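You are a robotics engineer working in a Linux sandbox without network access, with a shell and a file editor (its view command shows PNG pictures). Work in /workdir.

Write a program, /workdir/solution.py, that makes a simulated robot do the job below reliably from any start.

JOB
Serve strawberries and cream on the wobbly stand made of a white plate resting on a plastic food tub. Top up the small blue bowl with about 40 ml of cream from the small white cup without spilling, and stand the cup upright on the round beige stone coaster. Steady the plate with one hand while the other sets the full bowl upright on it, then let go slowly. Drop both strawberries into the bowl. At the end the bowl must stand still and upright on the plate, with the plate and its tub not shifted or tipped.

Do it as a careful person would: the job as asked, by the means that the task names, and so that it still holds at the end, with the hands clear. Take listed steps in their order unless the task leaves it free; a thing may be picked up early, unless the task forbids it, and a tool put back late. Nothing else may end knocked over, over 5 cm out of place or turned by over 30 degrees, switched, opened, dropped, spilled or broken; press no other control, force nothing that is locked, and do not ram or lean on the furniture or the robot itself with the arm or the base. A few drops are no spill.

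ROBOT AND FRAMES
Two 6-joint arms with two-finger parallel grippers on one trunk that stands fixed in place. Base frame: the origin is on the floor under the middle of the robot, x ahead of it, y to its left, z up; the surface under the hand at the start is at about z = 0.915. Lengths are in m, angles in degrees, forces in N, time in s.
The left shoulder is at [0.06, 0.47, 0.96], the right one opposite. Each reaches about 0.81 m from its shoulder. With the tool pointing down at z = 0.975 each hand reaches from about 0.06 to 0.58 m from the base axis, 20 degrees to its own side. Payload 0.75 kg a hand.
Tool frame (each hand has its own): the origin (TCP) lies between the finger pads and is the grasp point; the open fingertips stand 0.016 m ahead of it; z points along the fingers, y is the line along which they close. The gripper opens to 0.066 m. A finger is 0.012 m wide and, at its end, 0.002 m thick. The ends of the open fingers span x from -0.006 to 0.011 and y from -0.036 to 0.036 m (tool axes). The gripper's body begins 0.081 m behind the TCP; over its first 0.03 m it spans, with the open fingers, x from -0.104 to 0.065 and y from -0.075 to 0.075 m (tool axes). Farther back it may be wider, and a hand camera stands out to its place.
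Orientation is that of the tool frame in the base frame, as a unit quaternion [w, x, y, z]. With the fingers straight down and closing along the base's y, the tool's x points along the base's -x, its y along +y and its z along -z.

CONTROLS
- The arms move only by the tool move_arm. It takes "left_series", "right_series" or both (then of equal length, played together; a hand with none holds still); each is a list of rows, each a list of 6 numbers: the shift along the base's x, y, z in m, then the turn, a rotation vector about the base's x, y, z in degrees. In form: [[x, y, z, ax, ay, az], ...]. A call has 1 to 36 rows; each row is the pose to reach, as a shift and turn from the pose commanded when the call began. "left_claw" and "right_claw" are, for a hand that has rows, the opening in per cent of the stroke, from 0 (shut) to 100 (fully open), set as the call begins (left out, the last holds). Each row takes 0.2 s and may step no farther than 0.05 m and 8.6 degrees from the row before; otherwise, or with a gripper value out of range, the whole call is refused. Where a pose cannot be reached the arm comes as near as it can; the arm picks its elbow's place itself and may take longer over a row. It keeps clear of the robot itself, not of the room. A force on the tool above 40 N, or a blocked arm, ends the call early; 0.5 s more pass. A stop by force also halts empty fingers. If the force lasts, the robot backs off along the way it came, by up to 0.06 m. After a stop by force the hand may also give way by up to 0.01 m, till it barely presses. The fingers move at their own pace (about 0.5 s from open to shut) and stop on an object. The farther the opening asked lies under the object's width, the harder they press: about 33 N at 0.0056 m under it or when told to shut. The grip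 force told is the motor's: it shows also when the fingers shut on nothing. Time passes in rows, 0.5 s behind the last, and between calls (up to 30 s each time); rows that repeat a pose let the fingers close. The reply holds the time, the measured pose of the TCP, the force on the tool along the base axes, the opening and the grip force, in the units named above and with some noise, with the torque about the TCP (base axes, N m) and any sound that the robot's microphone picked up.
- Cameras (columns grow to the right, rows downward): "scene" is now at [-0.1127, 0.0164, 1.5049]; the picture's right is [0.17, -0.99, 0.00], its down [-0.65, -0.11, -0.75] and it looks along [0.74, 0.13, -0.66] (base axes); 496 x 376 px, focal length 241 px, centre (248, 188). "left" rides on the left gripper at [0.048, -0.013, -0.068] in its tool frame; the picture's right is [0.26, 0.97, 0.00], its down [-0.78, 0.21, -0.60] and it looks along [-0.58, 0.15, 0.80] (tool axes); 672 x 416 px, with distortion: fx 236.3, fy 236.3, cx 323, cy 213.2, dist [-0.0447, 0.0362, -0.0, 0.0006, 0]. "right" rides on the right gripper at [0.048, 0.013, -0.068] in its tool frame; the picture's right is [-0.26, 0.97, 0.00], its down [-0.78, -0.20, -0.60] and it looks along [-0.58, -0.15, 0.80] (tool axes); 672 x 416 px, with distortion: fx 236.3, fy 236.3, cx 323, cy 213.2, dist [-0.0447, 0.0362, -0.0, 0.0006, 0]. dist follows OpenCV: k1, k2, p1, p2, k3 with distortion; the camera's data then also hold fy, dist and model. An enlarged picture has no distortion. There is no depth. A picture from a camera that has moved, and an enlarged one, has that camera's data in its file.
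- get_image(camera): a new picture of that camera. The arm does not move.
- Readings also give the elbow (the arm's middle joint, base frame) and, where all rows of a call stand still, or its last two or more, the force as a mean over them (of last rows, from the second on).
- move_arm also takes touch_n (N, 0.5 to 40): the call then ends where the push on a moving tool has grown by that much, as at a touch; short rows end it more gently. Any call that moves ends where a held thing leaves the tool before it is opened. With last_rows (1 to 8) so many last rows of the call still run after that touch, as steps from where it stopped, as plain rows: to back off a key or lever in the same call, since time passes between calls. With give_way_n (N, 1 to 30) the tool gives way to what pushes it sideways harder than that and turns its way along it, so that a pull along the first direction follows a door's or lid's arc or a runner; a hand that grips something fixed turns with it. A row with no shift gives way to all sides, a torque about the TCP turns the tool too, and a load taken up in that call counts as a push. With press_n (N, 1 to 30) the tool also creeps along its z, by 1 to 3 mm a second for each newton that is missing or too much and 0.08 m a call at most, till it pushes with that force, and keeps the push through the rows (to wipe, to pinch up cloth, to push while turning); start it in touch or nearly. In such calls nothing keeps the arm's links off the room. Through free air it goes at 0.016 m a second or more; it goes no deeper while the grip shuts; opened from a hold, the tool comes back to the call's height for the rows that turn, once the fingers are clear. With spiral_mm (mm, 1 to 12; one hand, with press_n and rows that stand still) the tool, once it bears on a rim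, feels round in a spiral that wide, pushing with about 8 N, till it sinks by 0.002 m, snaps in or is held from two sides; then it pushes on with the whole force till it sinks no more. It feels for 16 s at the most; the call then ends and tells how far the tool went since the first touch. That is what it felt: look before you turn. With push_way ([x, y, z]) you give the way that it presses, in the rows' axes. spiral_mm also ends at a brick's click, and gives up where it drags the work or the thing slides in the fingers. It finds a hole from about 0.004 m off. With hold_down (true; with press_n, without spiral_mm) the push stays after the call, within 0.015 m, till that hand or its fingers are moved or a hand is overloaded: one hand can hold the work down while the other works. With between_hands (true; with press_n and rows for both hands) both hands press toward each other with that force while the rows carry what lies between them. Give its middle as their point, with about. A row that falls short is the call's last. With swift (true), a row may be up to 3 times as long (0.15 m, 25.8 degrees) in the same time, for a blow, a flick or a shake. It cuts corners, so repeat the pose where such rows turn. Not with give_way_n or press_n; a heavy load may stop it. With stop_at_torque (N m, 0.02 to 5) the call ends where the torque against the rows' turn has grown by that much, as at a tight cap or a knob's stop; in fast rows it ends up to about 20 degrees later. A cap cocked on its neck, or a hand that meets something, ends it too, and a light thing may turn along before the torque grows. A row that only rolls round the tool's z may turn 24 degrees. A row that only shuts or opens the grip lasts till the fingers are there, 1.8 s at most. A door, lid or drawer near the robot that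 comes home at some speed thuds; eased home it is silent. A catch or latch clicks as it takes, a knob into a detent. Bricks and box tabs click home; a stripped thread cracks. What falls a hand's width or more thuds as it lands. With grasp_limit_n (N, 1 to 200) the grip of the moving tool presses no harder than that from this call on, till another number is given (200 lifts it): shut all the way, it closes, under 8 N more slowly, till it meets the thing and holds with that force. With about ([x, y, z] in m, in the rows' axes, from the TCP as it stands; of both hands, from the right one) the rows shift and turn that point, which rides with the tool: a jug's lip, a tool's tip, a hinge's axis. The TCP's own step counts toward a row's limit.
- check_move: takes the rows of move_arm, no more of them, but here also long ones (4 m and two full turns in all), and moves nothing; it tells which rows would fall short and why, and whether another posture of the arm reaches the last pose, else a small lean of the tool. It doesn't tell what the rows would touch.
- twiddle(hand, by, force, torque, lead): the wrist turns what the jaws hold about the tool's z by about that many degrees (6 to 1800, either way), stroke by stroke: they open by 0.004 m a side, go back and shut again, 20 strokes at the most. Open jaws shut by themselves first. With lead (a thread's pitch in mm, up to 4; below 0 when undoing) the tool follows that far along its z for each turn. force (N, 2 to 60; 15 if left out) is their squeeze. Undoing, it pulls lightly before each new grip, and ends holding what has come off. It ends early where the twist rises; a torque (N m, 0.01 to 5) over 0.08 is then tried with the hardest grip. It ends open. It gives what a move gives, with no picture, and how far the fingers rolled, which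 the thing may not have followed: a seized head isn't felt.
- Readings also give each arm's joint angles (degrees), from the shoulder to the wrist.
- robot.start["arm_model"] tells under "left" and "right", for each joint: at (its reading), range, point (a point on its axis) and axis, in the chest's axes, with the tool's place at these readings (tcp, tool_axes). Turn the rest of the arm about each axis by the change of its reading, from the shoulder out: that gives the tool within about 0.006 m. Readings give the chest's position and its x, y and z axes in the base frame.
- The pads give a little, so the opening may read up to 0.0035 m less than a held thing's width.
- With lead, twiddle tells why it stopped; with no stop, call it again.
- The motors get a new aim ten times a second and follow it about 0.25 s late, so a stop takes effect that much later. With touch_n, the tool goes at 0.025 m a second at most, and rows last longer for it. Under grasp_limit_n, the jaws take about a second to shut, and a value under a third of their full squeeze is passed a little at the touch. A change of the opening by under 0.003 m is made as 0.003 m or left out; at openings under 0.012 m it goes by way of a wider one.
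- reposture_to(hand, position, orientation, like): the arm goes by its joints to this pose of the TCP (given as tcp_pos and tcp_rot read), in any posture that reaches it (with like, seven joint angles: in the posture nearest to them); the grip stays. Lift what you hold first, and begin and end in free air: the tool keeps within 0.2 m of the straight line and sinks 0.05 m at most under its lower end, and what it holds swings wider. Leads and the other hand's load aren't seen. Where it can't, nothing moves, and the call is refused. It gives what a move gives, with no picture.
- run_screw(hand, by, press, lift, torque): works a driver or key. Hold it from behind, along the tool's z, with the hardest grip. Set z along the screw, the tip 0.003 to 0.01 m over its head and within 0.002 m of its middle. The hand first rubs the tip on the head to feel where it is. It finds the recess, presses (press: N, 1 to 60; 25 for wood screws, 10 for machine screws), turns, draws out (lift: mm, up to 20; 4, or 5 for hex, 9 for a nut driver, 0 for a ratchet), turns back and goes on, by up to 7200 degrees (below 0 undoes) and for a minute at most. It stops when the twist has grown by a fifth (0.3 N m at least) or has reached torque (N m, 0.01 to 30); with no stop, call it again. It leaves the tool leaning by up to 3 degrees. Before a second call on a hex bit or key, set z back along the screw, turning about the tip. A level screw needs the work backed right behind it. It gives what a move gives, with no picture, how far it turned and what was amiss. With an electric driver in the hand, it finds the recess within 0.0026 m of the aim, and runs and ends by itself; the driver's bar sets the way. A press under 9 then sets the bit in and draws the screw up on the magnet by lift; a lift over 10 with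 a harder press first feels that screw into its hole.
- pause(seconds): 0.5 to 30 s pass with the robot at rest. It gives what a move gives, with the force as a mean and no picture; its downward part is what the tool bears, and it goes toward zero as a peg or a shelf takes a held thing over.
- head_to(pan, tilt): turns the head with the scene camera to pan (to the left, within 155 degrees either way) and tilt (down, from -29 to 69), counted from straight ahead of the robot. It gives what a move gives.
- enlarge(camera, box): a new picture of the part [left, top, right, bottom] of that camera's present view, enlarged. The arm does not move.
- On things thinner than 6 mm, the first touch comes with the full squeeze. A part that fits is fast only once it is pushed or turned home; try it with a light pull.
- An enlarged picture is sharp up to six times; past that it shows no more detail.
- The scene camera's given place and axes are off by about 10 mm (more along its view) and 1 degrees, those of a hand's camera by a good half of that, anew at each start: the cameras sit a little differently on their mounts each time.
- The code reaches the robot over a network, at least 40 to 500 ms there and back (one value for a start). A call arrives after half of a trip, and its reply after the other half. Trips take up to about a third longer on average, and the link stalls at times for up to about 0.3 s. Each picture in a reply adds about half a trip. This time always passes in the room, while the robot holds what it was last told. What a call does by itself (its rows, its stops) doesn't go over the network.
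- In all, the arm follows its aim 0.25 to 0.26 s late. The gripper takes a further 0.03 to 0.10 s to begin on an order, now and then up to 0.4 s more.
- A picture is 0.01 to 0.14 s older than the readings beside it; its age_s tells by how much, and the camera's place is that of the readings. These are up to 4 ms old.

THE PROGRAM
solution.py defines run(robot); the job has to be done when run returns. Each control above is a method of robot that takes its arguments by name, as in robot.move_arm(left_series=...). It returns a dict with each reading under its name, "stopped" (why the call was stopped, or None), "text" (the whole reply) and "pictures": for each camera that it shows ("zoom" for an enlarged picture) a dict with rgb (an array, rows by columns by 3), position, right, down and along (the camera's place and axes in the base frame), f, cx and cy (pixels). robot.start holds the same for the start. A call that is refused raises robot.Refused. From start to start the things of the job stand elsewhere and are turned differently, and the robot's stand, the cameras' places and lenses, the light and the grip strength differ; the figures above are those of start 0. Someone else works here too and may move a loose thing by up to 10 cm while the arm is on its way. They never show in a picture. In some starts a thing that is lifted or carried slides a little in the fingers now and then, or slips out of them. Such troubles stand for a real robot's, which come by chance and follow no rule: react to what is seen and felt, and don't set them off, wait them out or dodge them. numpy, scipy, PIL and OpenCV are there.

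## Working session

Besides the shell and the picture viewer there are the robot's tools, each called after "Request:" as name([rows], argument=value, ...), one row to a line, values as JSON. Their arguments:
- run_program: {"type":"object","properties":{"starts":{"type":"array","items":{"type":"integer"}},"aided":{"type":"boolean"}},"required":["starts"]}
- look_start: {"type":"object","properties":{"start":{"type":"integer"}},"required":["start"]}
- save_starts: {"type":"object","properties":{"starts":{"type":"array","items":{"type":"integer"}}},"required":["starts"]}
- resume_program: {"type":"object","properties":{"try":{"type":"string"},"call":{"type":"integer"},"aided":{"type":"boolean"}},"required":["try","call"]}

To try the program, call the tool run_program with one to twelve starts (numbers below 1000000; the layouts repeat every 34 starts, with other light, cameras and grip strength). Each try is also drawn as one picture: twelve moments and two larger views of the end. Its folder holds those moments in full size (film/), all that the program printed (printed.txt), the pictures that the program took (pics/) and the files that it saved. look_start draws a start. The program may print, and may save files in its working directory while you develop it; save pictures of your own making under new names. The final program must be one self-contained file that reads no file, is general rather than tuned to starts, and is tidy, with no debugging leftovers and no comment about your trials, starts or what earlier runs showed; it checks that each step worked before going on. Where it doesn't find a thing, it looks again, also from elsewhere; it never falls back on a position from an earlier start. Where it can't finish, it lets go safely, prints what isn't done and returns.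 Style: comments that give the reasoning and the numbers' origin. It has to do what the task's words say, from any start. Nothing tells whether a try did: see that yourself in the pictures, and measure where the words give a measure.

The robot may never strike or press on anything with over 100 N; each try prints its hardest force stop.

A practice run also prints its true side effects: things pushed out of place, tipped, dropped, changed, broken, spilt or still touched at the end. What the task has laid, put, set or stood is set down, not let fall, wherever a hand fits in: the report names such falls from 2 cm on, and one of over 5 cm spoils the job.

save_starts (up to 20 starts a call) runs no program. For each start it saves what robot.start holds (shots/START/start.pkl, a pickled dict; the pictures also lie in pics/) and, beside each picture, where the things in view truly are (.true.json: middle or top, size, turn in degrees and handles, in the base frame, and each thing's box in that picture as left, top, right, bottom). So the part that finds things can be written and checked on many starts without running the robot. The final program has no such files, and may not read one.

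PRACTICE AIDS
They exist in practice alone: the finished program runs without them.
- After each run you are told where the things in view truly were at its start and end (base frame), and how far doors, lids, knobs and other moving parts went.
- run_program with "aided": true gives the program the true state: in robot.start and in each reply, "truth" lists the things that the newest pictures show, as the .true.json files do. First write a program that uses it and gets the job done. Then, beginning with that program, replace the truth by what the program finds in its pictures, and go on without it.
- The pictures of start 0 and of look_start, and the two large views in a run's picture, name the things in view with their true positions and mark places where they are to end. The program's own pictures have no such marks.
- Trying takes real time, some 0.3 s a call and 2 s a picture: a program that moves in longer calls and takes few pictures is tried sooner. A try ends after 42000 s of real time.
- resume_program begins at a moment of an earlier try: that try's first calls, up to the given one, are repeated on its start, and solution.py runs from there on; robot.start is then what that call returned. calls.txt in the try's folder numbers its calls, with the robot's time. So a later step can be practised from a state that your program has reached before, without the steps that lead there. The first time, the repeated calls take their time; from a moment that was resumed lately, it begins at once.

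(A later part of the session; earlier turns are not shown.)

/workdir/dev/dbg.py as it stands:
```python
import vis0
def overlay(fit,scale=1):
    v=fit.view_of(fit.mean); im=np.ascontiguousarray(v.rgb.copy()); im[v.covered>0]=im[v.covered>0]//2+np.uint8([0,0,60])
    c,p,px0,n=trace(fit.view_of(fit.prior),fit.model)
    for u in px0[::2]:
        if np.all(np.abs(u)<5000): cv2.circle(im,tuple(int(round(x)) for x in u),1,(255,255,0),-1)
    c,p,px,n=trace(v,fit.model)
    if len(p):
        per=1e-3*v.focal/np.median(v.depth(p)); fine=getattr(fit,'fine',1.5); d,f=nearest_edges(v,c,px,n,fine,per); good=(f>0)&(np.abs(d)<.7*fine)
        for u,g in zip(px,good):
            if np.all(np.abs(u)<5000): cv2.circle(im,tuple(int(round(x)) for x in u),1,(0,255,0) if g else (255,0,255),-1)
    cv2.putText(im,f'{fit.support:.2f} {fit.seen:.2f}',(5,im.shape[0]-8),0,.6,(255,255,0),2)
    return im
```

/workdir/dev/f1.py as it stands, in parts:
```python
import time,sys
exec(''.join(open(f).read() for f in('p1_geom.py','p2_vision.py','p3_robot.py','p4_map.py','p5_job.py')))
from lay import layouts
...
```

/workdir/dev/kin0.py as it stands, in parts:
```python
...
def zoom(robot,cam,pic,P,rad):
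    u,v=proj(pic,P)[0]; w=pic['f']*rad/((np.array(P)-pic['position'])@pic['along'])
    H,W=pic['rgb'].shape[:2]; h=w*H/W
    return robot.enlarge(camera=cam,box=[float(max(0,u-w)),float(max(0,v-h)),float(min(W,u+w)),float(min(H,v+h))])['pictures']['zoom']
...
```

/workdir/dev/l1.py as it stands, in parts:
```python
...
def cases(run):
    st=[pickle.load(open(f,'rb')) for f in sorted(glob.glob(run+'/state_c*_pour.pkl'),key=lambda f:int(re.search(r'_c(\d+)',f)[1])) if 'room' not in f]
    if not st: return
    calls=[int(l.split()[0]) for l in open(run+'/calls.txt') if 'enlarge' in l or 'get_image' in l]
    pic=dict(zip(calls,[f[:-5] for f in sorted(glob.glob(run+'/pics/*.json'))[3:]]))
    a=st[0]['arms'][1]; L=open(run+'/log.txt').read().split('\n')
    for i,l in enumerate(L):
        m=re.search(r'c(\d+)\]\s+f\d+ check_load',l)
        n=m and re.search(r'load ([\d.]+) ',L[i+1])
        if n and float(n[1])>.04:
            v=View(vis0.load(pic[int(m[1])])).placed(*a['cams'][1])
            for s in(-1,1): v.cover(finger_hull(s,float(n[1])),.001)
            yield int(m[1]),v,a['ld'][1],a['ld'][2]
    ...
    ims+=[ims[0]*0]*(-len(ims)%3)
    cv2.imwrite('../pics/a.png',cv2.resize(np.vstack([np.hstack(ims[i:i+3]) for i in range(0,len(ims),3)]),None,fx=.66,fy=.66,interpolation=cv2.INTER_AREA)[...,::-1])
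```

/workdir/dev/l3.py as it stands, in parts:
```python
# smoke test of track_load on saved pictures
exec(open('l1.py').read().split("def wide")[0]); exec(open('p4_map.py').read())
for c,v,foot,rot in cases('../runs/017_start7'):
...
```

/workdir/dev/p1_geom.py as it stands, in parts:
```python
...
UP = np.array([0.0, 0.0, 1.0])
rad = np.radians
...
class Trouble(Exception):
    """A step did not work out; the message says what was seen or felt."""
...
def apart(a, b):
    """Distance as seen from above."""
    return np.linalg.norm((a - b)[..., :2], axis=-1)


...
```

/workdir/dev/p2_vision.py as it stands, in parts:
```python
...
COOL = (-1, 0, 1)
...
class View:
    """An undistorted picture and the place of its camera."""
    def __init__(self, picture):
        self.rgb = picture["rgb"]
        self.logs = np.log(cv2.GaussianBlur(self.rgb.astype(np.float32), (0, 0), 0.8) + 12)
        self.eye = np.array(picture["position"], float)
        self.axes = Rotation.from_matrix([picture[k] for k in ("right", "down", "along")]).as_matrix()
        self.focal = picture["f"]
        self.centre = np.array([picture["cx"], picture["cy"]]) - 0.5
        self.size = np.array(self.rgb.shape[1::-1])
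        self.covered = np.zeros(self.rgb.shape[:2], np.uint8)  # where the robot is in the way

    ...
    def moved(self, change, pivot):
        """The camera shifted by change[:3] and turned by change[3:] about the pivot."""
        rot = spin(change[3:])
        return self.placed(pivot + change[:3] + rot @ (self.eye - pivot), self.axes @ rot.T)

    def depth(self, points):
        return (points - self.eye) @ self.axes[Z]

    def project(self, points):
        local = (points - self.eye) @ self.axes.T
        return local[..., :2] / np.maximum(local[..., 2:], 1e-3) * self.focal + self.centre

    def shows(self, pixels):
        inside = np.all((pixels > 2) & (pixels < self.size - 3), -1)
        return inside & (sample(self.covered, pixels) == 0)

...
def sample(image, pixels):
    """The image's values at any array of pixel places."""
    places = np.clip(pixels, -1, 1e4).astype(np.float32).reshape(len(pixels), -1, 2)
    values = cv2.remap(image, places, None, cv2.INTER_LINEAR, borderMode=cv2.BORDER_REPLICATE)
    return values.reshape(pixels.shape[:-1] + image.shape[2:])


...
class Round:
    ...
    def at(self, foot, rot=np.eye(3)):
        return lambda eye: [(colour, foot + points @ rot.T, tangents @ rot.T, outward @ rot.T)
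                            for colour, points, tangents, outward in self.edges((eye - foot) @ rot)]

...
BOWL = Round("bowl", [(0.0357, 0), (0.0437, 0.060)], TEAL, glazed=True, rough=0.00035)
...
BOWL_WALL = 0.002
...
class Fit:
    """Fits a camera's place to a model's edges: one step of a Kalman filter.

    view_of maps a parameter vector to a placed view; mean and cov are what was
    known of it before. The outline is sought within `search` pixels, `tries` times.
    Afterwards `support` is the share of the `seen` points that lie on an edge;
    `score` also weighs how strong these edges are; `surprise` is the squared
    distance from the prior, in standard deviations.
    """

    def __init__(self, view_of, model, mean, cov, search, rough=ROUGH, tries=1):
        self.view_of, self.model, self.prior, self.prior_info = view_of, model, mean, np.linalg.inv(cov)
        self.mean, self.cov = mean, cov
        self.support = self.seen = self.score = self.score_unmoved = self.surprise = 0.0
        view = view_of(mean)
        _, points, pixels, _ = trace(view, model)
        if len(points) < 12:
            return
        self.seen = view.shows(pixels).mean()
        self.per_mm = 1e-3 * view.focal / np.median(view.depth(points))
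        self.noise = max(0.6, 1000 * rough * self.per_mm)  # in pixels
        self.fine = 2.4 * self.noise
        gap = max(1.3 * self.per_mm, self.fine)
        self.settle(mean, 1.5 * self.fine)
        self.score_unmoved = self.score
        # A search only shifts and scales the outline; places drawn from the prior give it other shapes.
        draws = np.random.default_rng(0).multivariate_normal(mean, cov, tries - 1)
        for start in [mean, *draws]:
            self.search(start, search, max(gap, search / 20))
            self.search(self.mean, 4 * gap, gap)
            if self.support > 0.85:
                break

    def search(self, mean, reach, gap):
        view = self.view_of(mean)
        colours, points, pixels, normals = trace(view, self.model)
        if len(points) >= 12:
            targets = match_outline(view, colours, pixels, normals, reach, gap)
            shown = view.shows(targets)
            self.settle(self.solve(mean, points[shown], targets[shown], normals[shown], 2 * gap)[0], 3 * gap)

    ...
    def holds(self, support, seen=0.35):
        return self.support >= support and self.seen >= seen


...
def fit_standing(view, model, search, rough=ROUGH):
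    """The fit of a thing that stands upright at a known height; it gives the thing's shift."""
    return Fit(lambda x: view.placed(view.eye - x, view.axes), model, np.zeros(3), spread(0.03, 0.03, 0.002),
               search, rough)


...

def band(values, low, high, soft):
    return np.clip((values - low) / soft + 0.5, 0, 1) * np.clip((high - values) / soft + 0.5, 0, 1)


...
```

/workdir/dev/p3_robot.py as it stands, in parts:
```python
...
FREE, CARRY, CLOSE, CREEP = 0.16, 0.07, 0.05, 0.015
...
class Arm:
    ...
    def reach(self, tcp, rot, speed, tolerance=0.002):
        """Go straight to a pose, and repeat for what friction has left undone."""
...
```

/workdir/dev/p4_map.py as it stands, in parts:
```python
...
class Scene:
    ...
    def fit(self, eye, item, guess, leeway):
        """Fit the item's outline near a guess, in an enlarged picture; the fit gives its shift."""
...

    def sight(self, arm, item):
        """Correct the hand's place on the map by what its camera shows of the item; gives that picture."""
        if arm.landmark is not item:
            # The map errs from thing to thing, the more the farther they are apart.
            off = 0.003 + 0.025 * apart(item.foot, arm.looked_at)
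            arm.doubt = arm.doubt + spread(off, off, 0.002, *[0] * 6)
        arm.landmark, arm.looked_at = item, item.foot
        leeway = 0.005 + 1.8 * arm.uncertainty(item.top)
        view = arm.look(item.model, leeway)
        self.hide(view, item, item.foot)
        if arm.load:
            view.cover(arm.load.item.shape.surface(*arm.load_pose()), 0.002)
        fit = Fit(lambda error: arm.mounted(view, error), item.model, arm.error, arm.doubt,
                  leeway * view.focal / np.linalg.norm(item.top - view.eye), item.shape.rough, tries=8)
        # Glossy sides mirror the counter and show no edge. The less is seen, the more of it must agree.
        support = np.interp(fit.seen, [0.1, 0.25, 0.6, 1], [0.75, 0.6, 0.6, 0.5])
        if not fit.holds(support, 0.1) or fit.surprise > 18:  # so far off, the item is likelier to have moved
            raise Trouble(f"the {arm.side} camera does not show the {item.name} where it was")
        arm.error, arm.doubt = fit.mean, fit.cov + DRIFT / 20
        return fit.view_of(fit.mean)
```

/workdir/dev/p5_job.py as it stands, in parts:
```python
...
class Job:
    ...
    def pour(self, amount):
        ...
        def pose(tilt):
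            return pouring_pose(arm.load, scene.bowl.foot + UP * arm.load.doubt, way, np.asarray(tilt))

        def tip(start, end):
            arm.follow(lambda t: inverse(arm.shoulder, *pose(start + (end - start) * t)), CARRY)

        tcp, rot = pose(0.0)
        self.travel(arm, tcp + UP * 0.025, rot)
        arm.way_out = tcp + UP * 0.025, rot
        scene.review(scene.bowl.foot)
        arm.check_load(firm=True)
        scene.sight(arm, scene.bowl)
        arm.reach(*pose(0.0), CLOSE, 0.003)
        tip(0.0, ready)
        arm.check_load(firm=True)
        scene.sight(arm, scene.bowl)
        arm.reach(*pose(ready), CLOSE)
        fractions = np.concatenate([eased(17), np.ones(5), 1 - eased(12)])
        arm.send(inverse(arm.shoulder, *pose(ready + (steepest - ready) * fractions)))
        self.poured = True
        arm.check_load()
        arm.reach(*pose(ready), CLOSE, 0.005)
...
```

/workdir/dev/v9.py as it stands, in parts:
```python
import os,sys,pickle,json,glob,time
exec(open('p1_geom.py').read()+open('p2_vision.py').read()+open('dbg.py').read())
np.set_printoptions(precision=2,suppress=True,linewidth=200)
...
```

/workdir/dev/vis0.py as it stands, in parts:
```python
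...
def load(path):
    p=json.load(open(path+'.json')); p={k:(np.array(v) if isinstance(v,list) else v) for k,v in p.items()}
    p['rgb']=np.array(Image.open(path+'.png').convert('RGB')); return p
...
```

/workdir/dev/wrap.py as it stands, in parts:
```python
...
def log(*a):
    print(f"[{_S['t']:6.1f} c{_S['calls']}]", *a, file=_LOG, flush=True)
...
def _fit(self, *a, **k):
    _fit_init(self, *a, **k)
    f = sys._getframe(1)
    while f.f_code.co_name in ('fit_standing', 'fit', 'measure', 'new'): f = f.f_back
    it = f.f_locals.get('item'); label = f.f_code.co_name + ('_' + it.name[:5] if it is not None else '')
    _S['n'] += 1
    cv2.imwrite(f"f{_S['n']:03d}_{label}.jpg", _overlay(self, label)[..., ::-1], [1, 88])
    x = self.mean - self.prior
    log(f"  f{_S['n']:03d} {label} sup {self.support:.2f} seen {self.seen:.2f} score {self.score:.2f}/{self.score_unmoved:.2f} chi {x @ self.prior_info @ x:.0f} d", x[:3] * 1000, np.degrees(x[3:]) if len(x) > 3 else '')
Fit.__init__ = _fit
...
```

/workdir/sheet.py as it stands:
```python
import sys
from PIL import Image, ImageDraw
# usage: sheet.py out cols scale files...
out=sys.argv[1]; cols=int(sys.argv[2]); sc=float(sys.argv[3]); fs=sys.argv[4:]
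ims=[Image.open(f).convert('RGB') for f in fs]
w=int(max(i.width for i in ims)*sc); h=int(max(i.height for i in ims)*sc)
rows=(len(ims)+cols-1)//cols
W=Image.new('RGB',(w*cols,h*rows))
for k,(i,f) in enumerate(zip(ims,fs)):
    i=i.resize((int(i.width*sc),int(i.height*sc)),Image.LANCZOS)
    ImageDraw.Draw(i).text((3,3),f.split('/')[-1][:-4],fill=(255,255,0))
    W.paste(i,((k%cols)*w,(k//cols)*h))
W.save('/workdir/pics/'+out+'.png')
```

View /workdir/pics/end19.png

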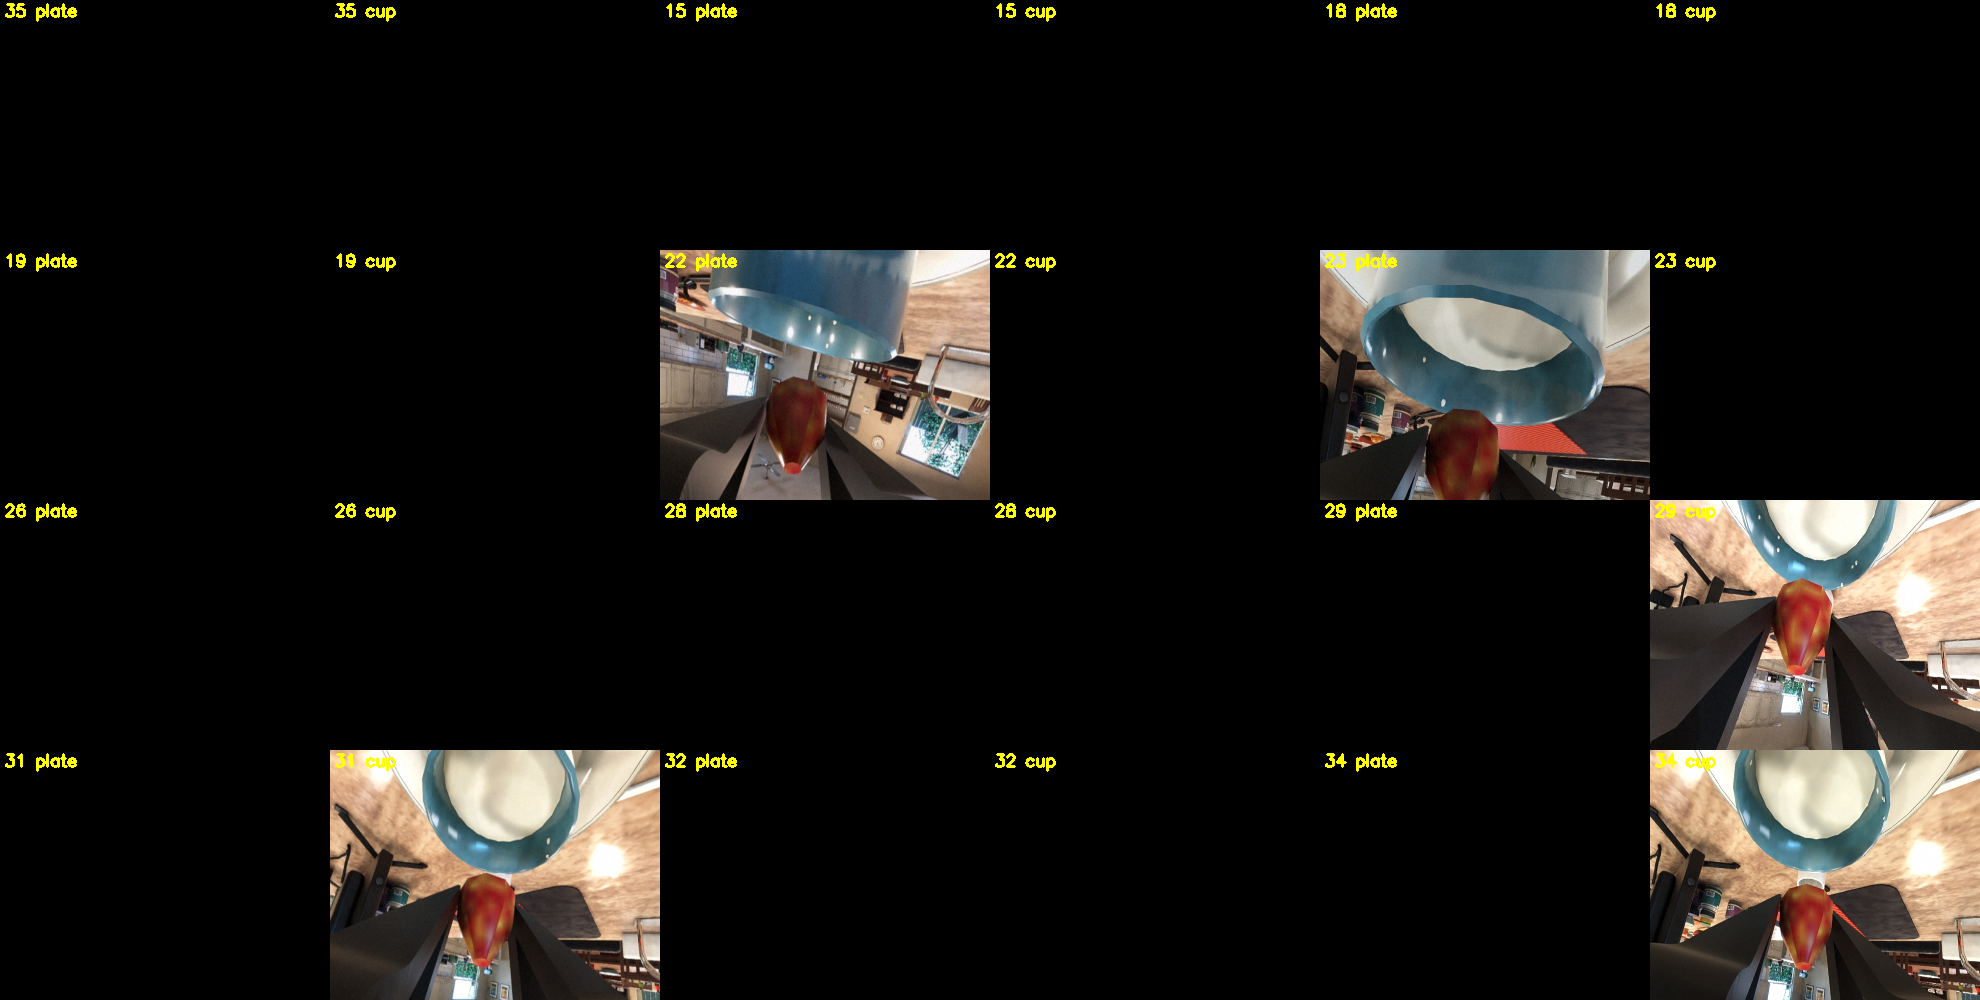

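```bash
cd /workdir/dev; python3 - <<'E'
def sub(f,a,b,n=1):
    s=open(f).read(); assert s.count(a)==n,(f,a,s.count(a)); open(f,'w').write(s.replace(a,b))
sub('p2_vision.py','''    Afterwards `support` is the share of the `seen` points that lie on an edge;
    `score` also weighs how strong these edges are; `surprise` is the squared
    distance from the prior, in standard deviations.
''','''    Afterwards `seen` is the share of the outline that shows, and `expected` the share
    that was to show; `support` is the share of the seen points that lie on an edge;
    `score` also weighs how strong these edges are; `surprise` is the squared
    distance from the prior, in standard deviations.
''')
sub('p2_vision.py','self.support = self.seen = self.score =','self.support = self.seen = self.expected = self.score =')
sub('p2_vision.py','        self.seen = view.shows(pixels).mean()\n','        self.seen = self.expected = view.shows(pixels).mean()\n')
sub('p4_map.py','''    def sight(self, arm, item):
        """Correct the hand's place on the map by what its camera shows of the item; gives that picture."""
''','''    def sight(self, arm, item, may_hide=False):
        """Correct the hand's place on the map by what its camera shows of the item; gives that picture.

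        With may_hide, it is no trouble if the item is missed where the load has to hide it.
        """
''')
sub('p4_map.py','''            raise Trouble(f"the {arm.side} camera does not show the {item.name} where it was")
''','''            if may_hide and fit.expected < 0.2:
                return view
            raise Trouble(f"the {arm.side} camera does not show the {item.name} where it was")
''')
sub('p5_job.py','''        scene.sight(arm, scene.bowl)
        arm.reach(*pose(ready), CLOSE)
''','''        scene.sight(arm, scene.bowl, may_hide=True)
        arm.reach(*pose(ready), CLOSE)
''')
sub('wrap.py','seen {self.seen:.2f} score','seen {self.seen:.2f} exp {self.expected:.2f} score')
E
cd ..; cat > endsheet.py <<'E'
import glob,sys,cv2,numpy as np
run=sys.argv[1]; ims=[]
for d in sorted(glob.glob(f'runs/{run}_start*')):
    z=sorted(glob.glob(d+'/pics/*zoom.png'))
    row=[]
    for p in (z[-4],z[-1]) if len(sys.argv)<3 else (z[-int(sys.argv[2])],z[-int(sys.argv[3])]):
        im=cv2.resize(cv2.imread(p),(330,250)); cv2.putText(im,d.split('start')[1],(4,18),0,.6,(0,0,0),2); row.append(im)
    ims.append(np.hstack(row))
while len(ims)%3: ims.append(ims[0]*0)
cv2.imwrite('pics/end.png',np.vstack([np.hstack(ims[i:i+3]) for i in range(0,len(ims),3)]))
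E
python3 endsheet.py 019 3 1
```

```text
(no output)
```

View /workdir/pics/end.png

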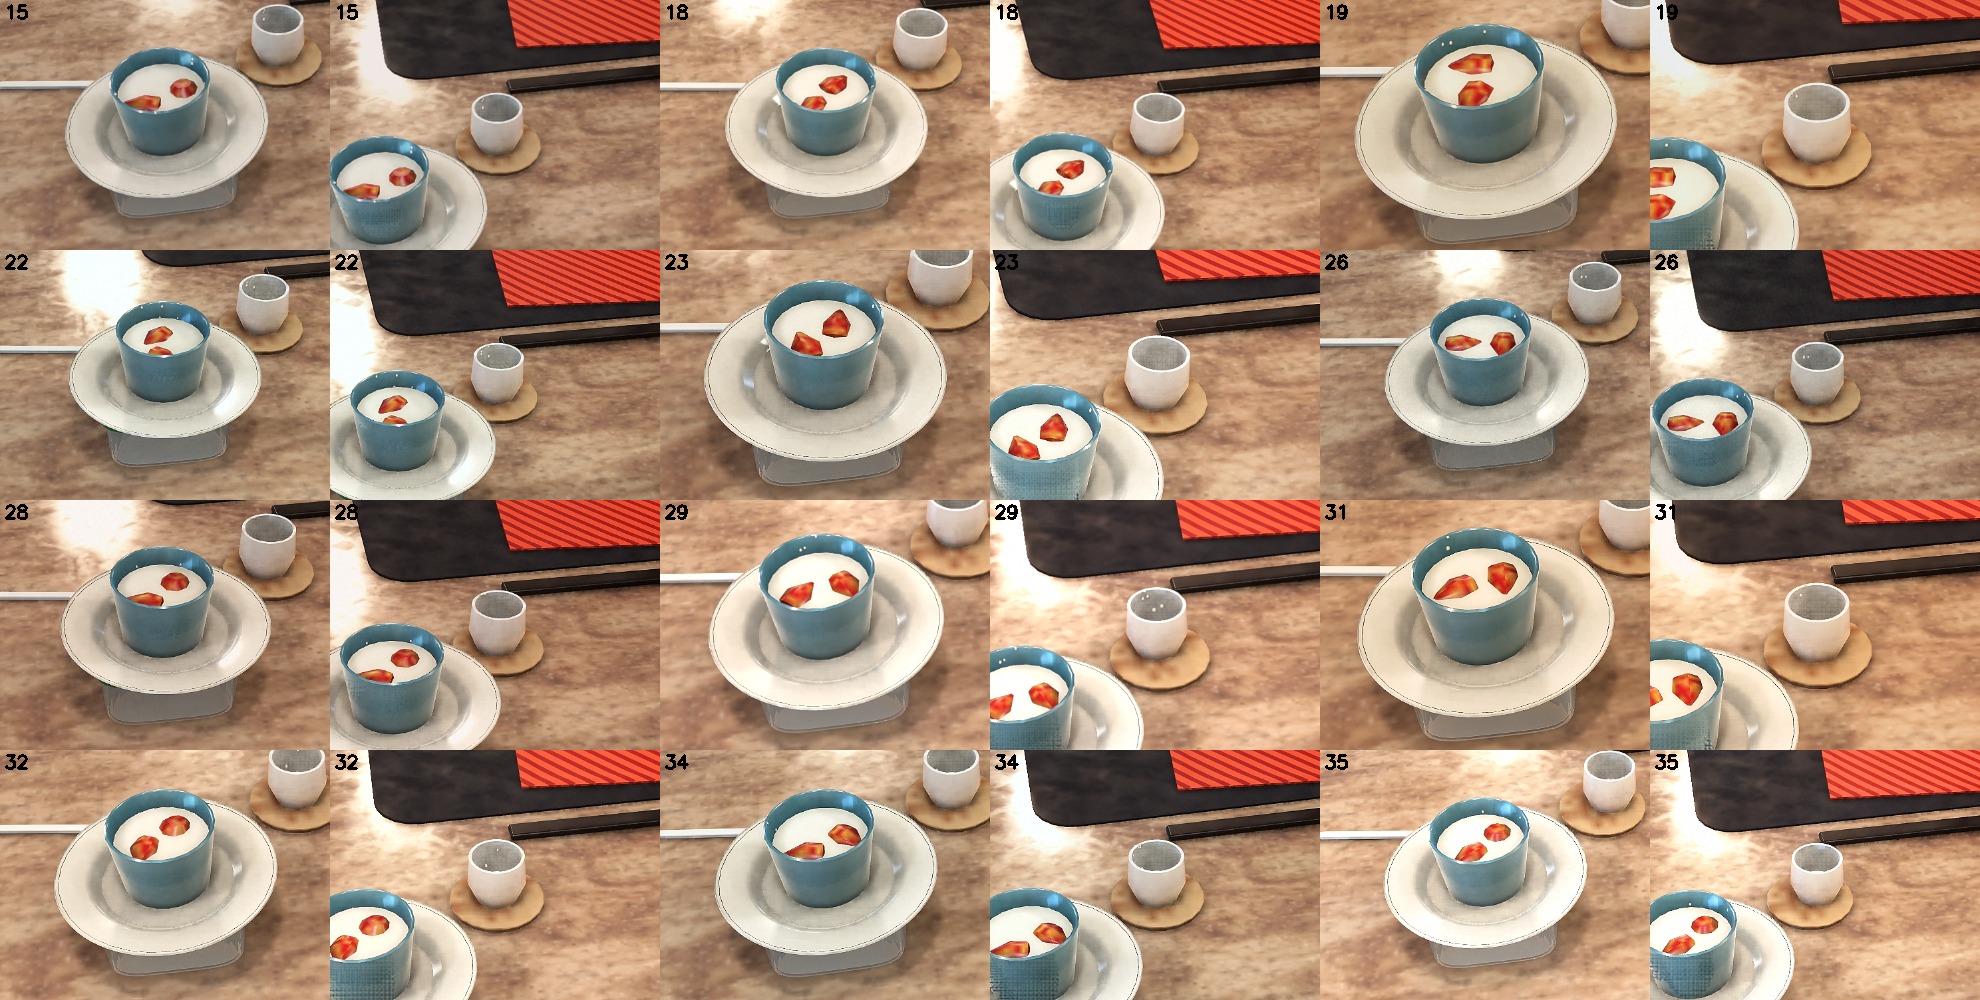

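```bash
cd /workdir; python3 sheet.py a 2 1.4 runs/019_start18/f001*.jpg $(ls runs/019_start18/pics/*zoom.png | tail -3 | head -1) runs/019_start23/f001*.jpg $(ls runs/019_start23/pics/*zoom.png | tail -3 | head -1)
```

```text
(no output)
```

View /workdir/pics/a.png

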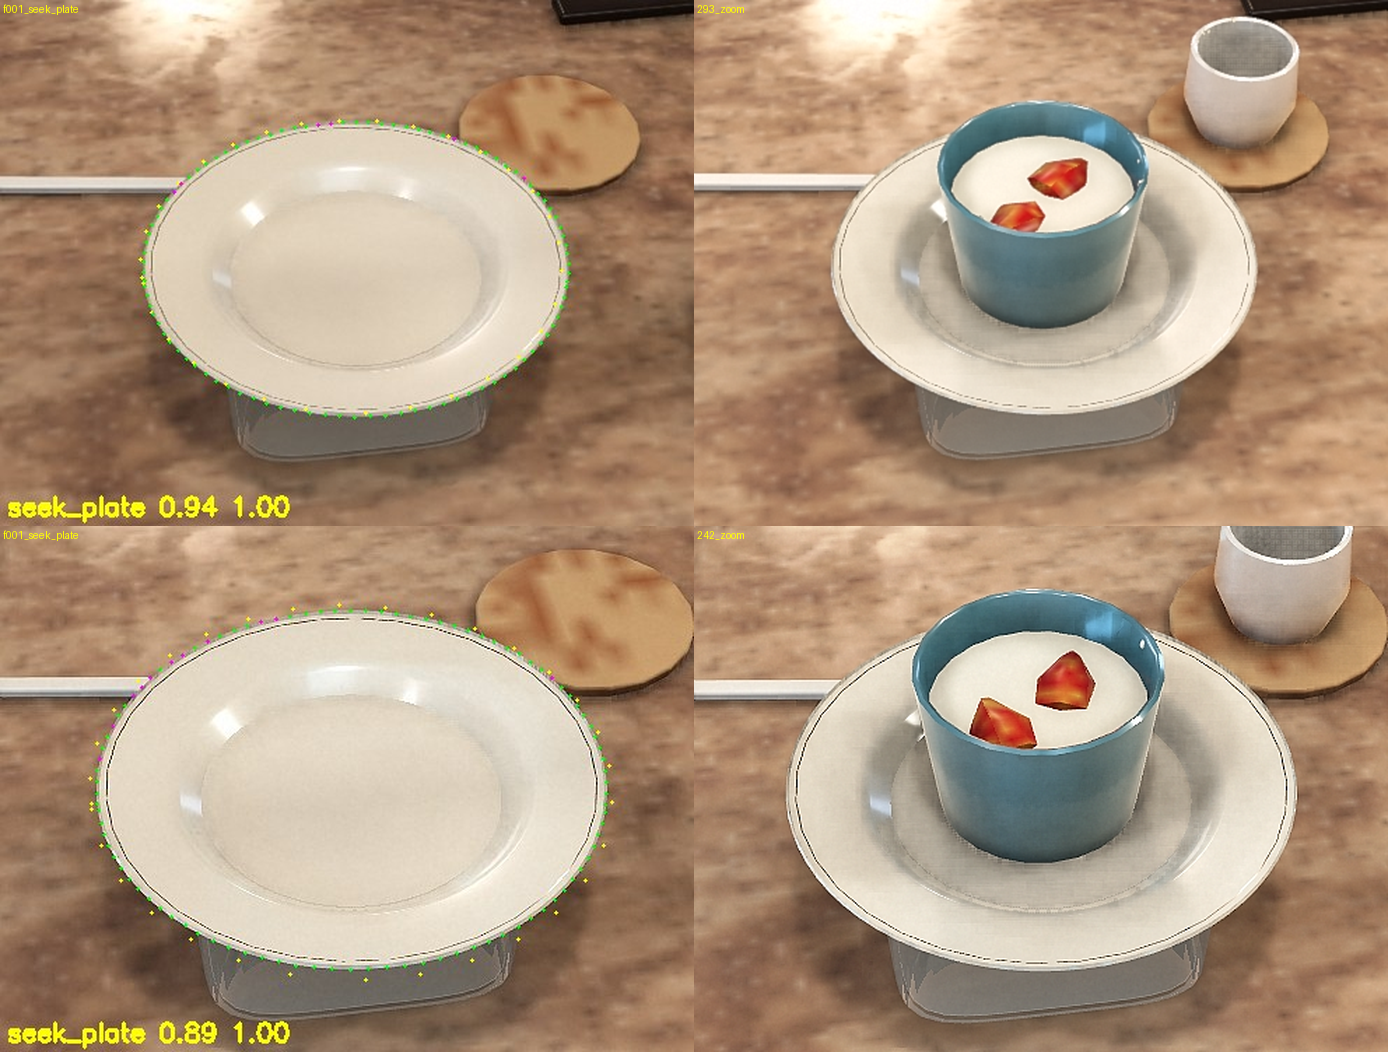

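```bash
cd /workdir/dev; python3 - <<'E'
def sub(f,a,b,n=1):
    s=open(f).read(); assert s.count(a)==n,(f,a,s.count(a)); open(f,'w').write(s.replace(a,b))
sub('p2_vision.py','''def band(values, low, high, soft):''','''def count_berries(view, bowl_foot):
    """How many strawberries show through the bowl's mouth, on a grid of millimetres across it."""
    steps = np.arange(-45, 46) / 1000
    mouth = bowl_foot + np.stack(np.meshgrid(steps, steps, BOWL.height), -1)[:, :, 0]
    pixels = view.project(mouth)
    inside = view.shows(pixels) & (apart(mouth, bowl_foot) < BOWL.top_radius - 2 * BOWL_WALL)
    if not inside.any():
        return 0
    warm = -sample(view.logs, pixels) @ COOL
    red = inside & (warm > np.percentile(warm[inside], 60) + 0.5)  # against the cream, which fills most of the mouth
    blobs = cv2.connectedComponentsWithStats(red.astype(np.uint8))[2][1:]
    # Half hidden by the near wall, one still shows 40 mm2. Two that touch are longer than one can be.
    return sum(1 + (max(width, height) > 45) for _, _, width, height, area in blobs if area > 40)


def band(values, low, high, soft):''')
E
cat > v10.py <<'E'
import os,sys,pickle,json,glob,time,re
exec(open('p1_geom.py').read()+open('p2_vision.py').read()+open('dbg.py').read())
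np.set_printoptions(precision=2,suppress=True,linewidth=200)
tiles=[]
for d in sorted(glob.glob('../runs/01[6789]_start*')):
    L=open(d+'/log.txt').read()
    if '== inspect' not in L: continue
    m=re.search(r'located bowl True \[(.*?)\]',L.split('== inspect')[1])
    if not m: continue
    foot=np.array(m.group(1).split(),float)/1000
    e=[np.array(x.split(),float) for x in re.search(r'head \[(.*?)\] \[(.*?)\]',L).groups()]
    err=np.r_[e[0]/1000,rad(e[1])]
    out=[]
    for n in sorted(glob.glob(d+'/pics/*zoom.png'))[::-1]:
        j=json.load(open(n[:-4]+'.json'))
        if j['position'][2]<1.45 or j['position'][0]>0 or j['f']<800: continue
        v=View(vis0.load(n[:-4])); v=v.moved((err.reshape(2,3)@v.axes).ravel(),v.eye)
        if np.abs(v.project(foot+UP*.03)-v.size/2).max()>40: continue
        f=fit_standing(v,BOWL.at(foot),.008*v.focal/v.depth(foot),BOWL.rough)
        if not f.holds(.7,.6): continue
        w=f.view_of(f.mean); c=count_berries(w,foot)
        steps=np.arange(-45,46)/1000; mouth=foot+np.stack(np.meshgrid(steps,steps,BOWL.height),-1)[:,:,0]; px=w.project(mouth)
        ins=apart(mouth,foot)<BOWL.top_radius-2*BOWL_WALL; warm=-sample(w.logs,px)@COOL; ref=np.percentile(warm[ins],60)
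        red=ins&(warm>ref+.5); b=cv2.connectedComponentsWithStats(red.astype(np.uint8))[2][1:]
        out.append(f"{c} {[(int(max(x[2],x[3])),int(x[4])) for x in b]}")
        t=np.hstack([sample(w.rgb,px),np.repeat(red[...,None]*np.uint8(255),3,2)]); t=np.ascontiguousarray(t); cv2.putText(t,str(c),(93,14),0,.5,(255,255,0),1); tiles.append(t)
        if len(out)>=4: break
    print(d[8:],*out,sep=' | ')
while len(tiles)%10: tiles.append(tiles[0]*0)
cv2.imwrite('../pics/a.png',np.vstack([np.hstack(tiles[i:i+10]) for i in range(0,len(tiles),10)])[...,::-1])
E
python3 v10.py
```

```text
016_start0 | 2 [(24, 433), (26, 423)] | 0 []
016_start17 | 2 [(24, 416), (24, 283)] | 0 []
016_start2 | 2 [(30, 432), (21, 340)] | 0 []
016_start30 | 2 [(23, 398), (22, 358)] | 2 [(24, 397), (23, 362)] | 0 []
016_start33 | 2 [(31, 425), (22, 356)] | 2 [(31, 427), (22, 355)] | 0 []
016_start5 | 2 [(30, 422), (24, 190)] | 2 [(29, 420), (24, 192)] | 0 []
016_start6
017_start11 | 2 [(20, 120), (23, 401)] | 2 [(20, 121), (23, 400)] | 0 []
017_start12 | 2 [(25, 429), (30, 265)] | 2 [(25, 427), (30, 265)] | 0 []
017_start13 | 2 [(30, 445), (25, 168)] | 2 [(30, 446), (24, 167)] | 0 []
017_start14 | 2 [(30, 426), (29, 305)] | 2 [(30, 426), (30, 308)] | 0 []
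017_start25 | 2 [(26, 419), (20, 315)] | 0 []
017_start3 | 2 [(30, 389), (31, 416)] | 2 [(30, 392), (31, 417)] | 0 []
017_start4 | 2 [(25, 273), (24, 415)] | 2 [(25, 275), (23, 407)] | 0 []
017_start40 | 2 [(21, 141), (31, 451)] | 2 [(21, 141), (31, 452)] | 0 []
017_start5 | 2 [(25, 434), (20, 227)] | 2 [(25, 437), (20, 225)] | 0 []
017_start8 | 2 [(28, 436), (25, 352)] | 2 [(28, 436), (25, 351)] | 0 []
017_start9 | 2 [(30, 414), (24, 308)] | 2 [(30, 412), (24, 308)] | 0 []
018_start30 | 2 [(23, 334), (31, 422)] | 2 [(23, 336), (31, 417)] | 0 []
018_start36 | 2 [(29, 472), (27, 305)] | 2 [(30, 475), (27, 309)] | 0 [] | 0 []
018_start37 | 2 [(30, 432), (24, 335)] | 2 [(30, 429), (24, 334)] | 0 [] | 0 []
018_start38 | 2 [(26, 445), (20, 137)] | 2 [(26, 444), (20, 137)] | 0 [] | 0 []
018_start43 | 2 [(21, 309), (30, 433)] | 2 [(21, 311), (30, 430)] | 0 [] | 0 []
018_start45 | 2 [(33, 458), (18, 187)] | 2 [(33, 456), (18, 189)] | 0 [] | 0 []
018_start46 | 2 [(31, 439), (29, 305)] | 2 [(31, 438), (29, 301)] | 0 [] | 0 []
018_start47 | 2 [(31, 475), (23, 328)] | 2 [(31, 476), (23, 329)] | 1 [(31, 475)] | 1 [(30, 474)]
018_start7 | 2 [(25, 438), (21, 301)] | 0 []
019_start15 | 2 [(24, 380), (30, 356)] | 2 [(24, 381), (30, 356)] | 0 []
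019_start18 | 2 [(25, 425), (21, 241)] | 2 [(25, 425), (20, 241)] | 0 []
019_start19 | 2 [(23, 388), (30, 434)] | 0 []
019_start22 | 2 [(28, 454), (20, 140)] | 2 [(28, 458), (19, 140)] | 0 []
019_start23 | 2 [(30, 436), (26, 335)] | 0 []
019_start26 | 2 [(28, 440), (31, 421)] | 2 [(29, 441), (31, 423)] | 0 []
019_start28 | 2 [(26, 458), (27, 293)] | 2 [(26, 456), (28, 292)] | 0 []
019_start29 | 2 [(28, 438), (25, 392)] | 0 []
019_start31 | 2 [(34, 487), (29, 436)] | 2 [(34, 486), (29, 436)] | 0 []
019_start32 | 2 [(24, 413), (26, 411)] | 2 [(24, 415), (26, 412)] | 0 []
019_start34 | 2 [(27, 443), (30, 355)] | 2 [(27, 445), (29, 353)] | 0 []
019_start35 | 2 [(24, 408), (27, 393)] | 2 [(24, 412), (27, 391)] | 0 []
```

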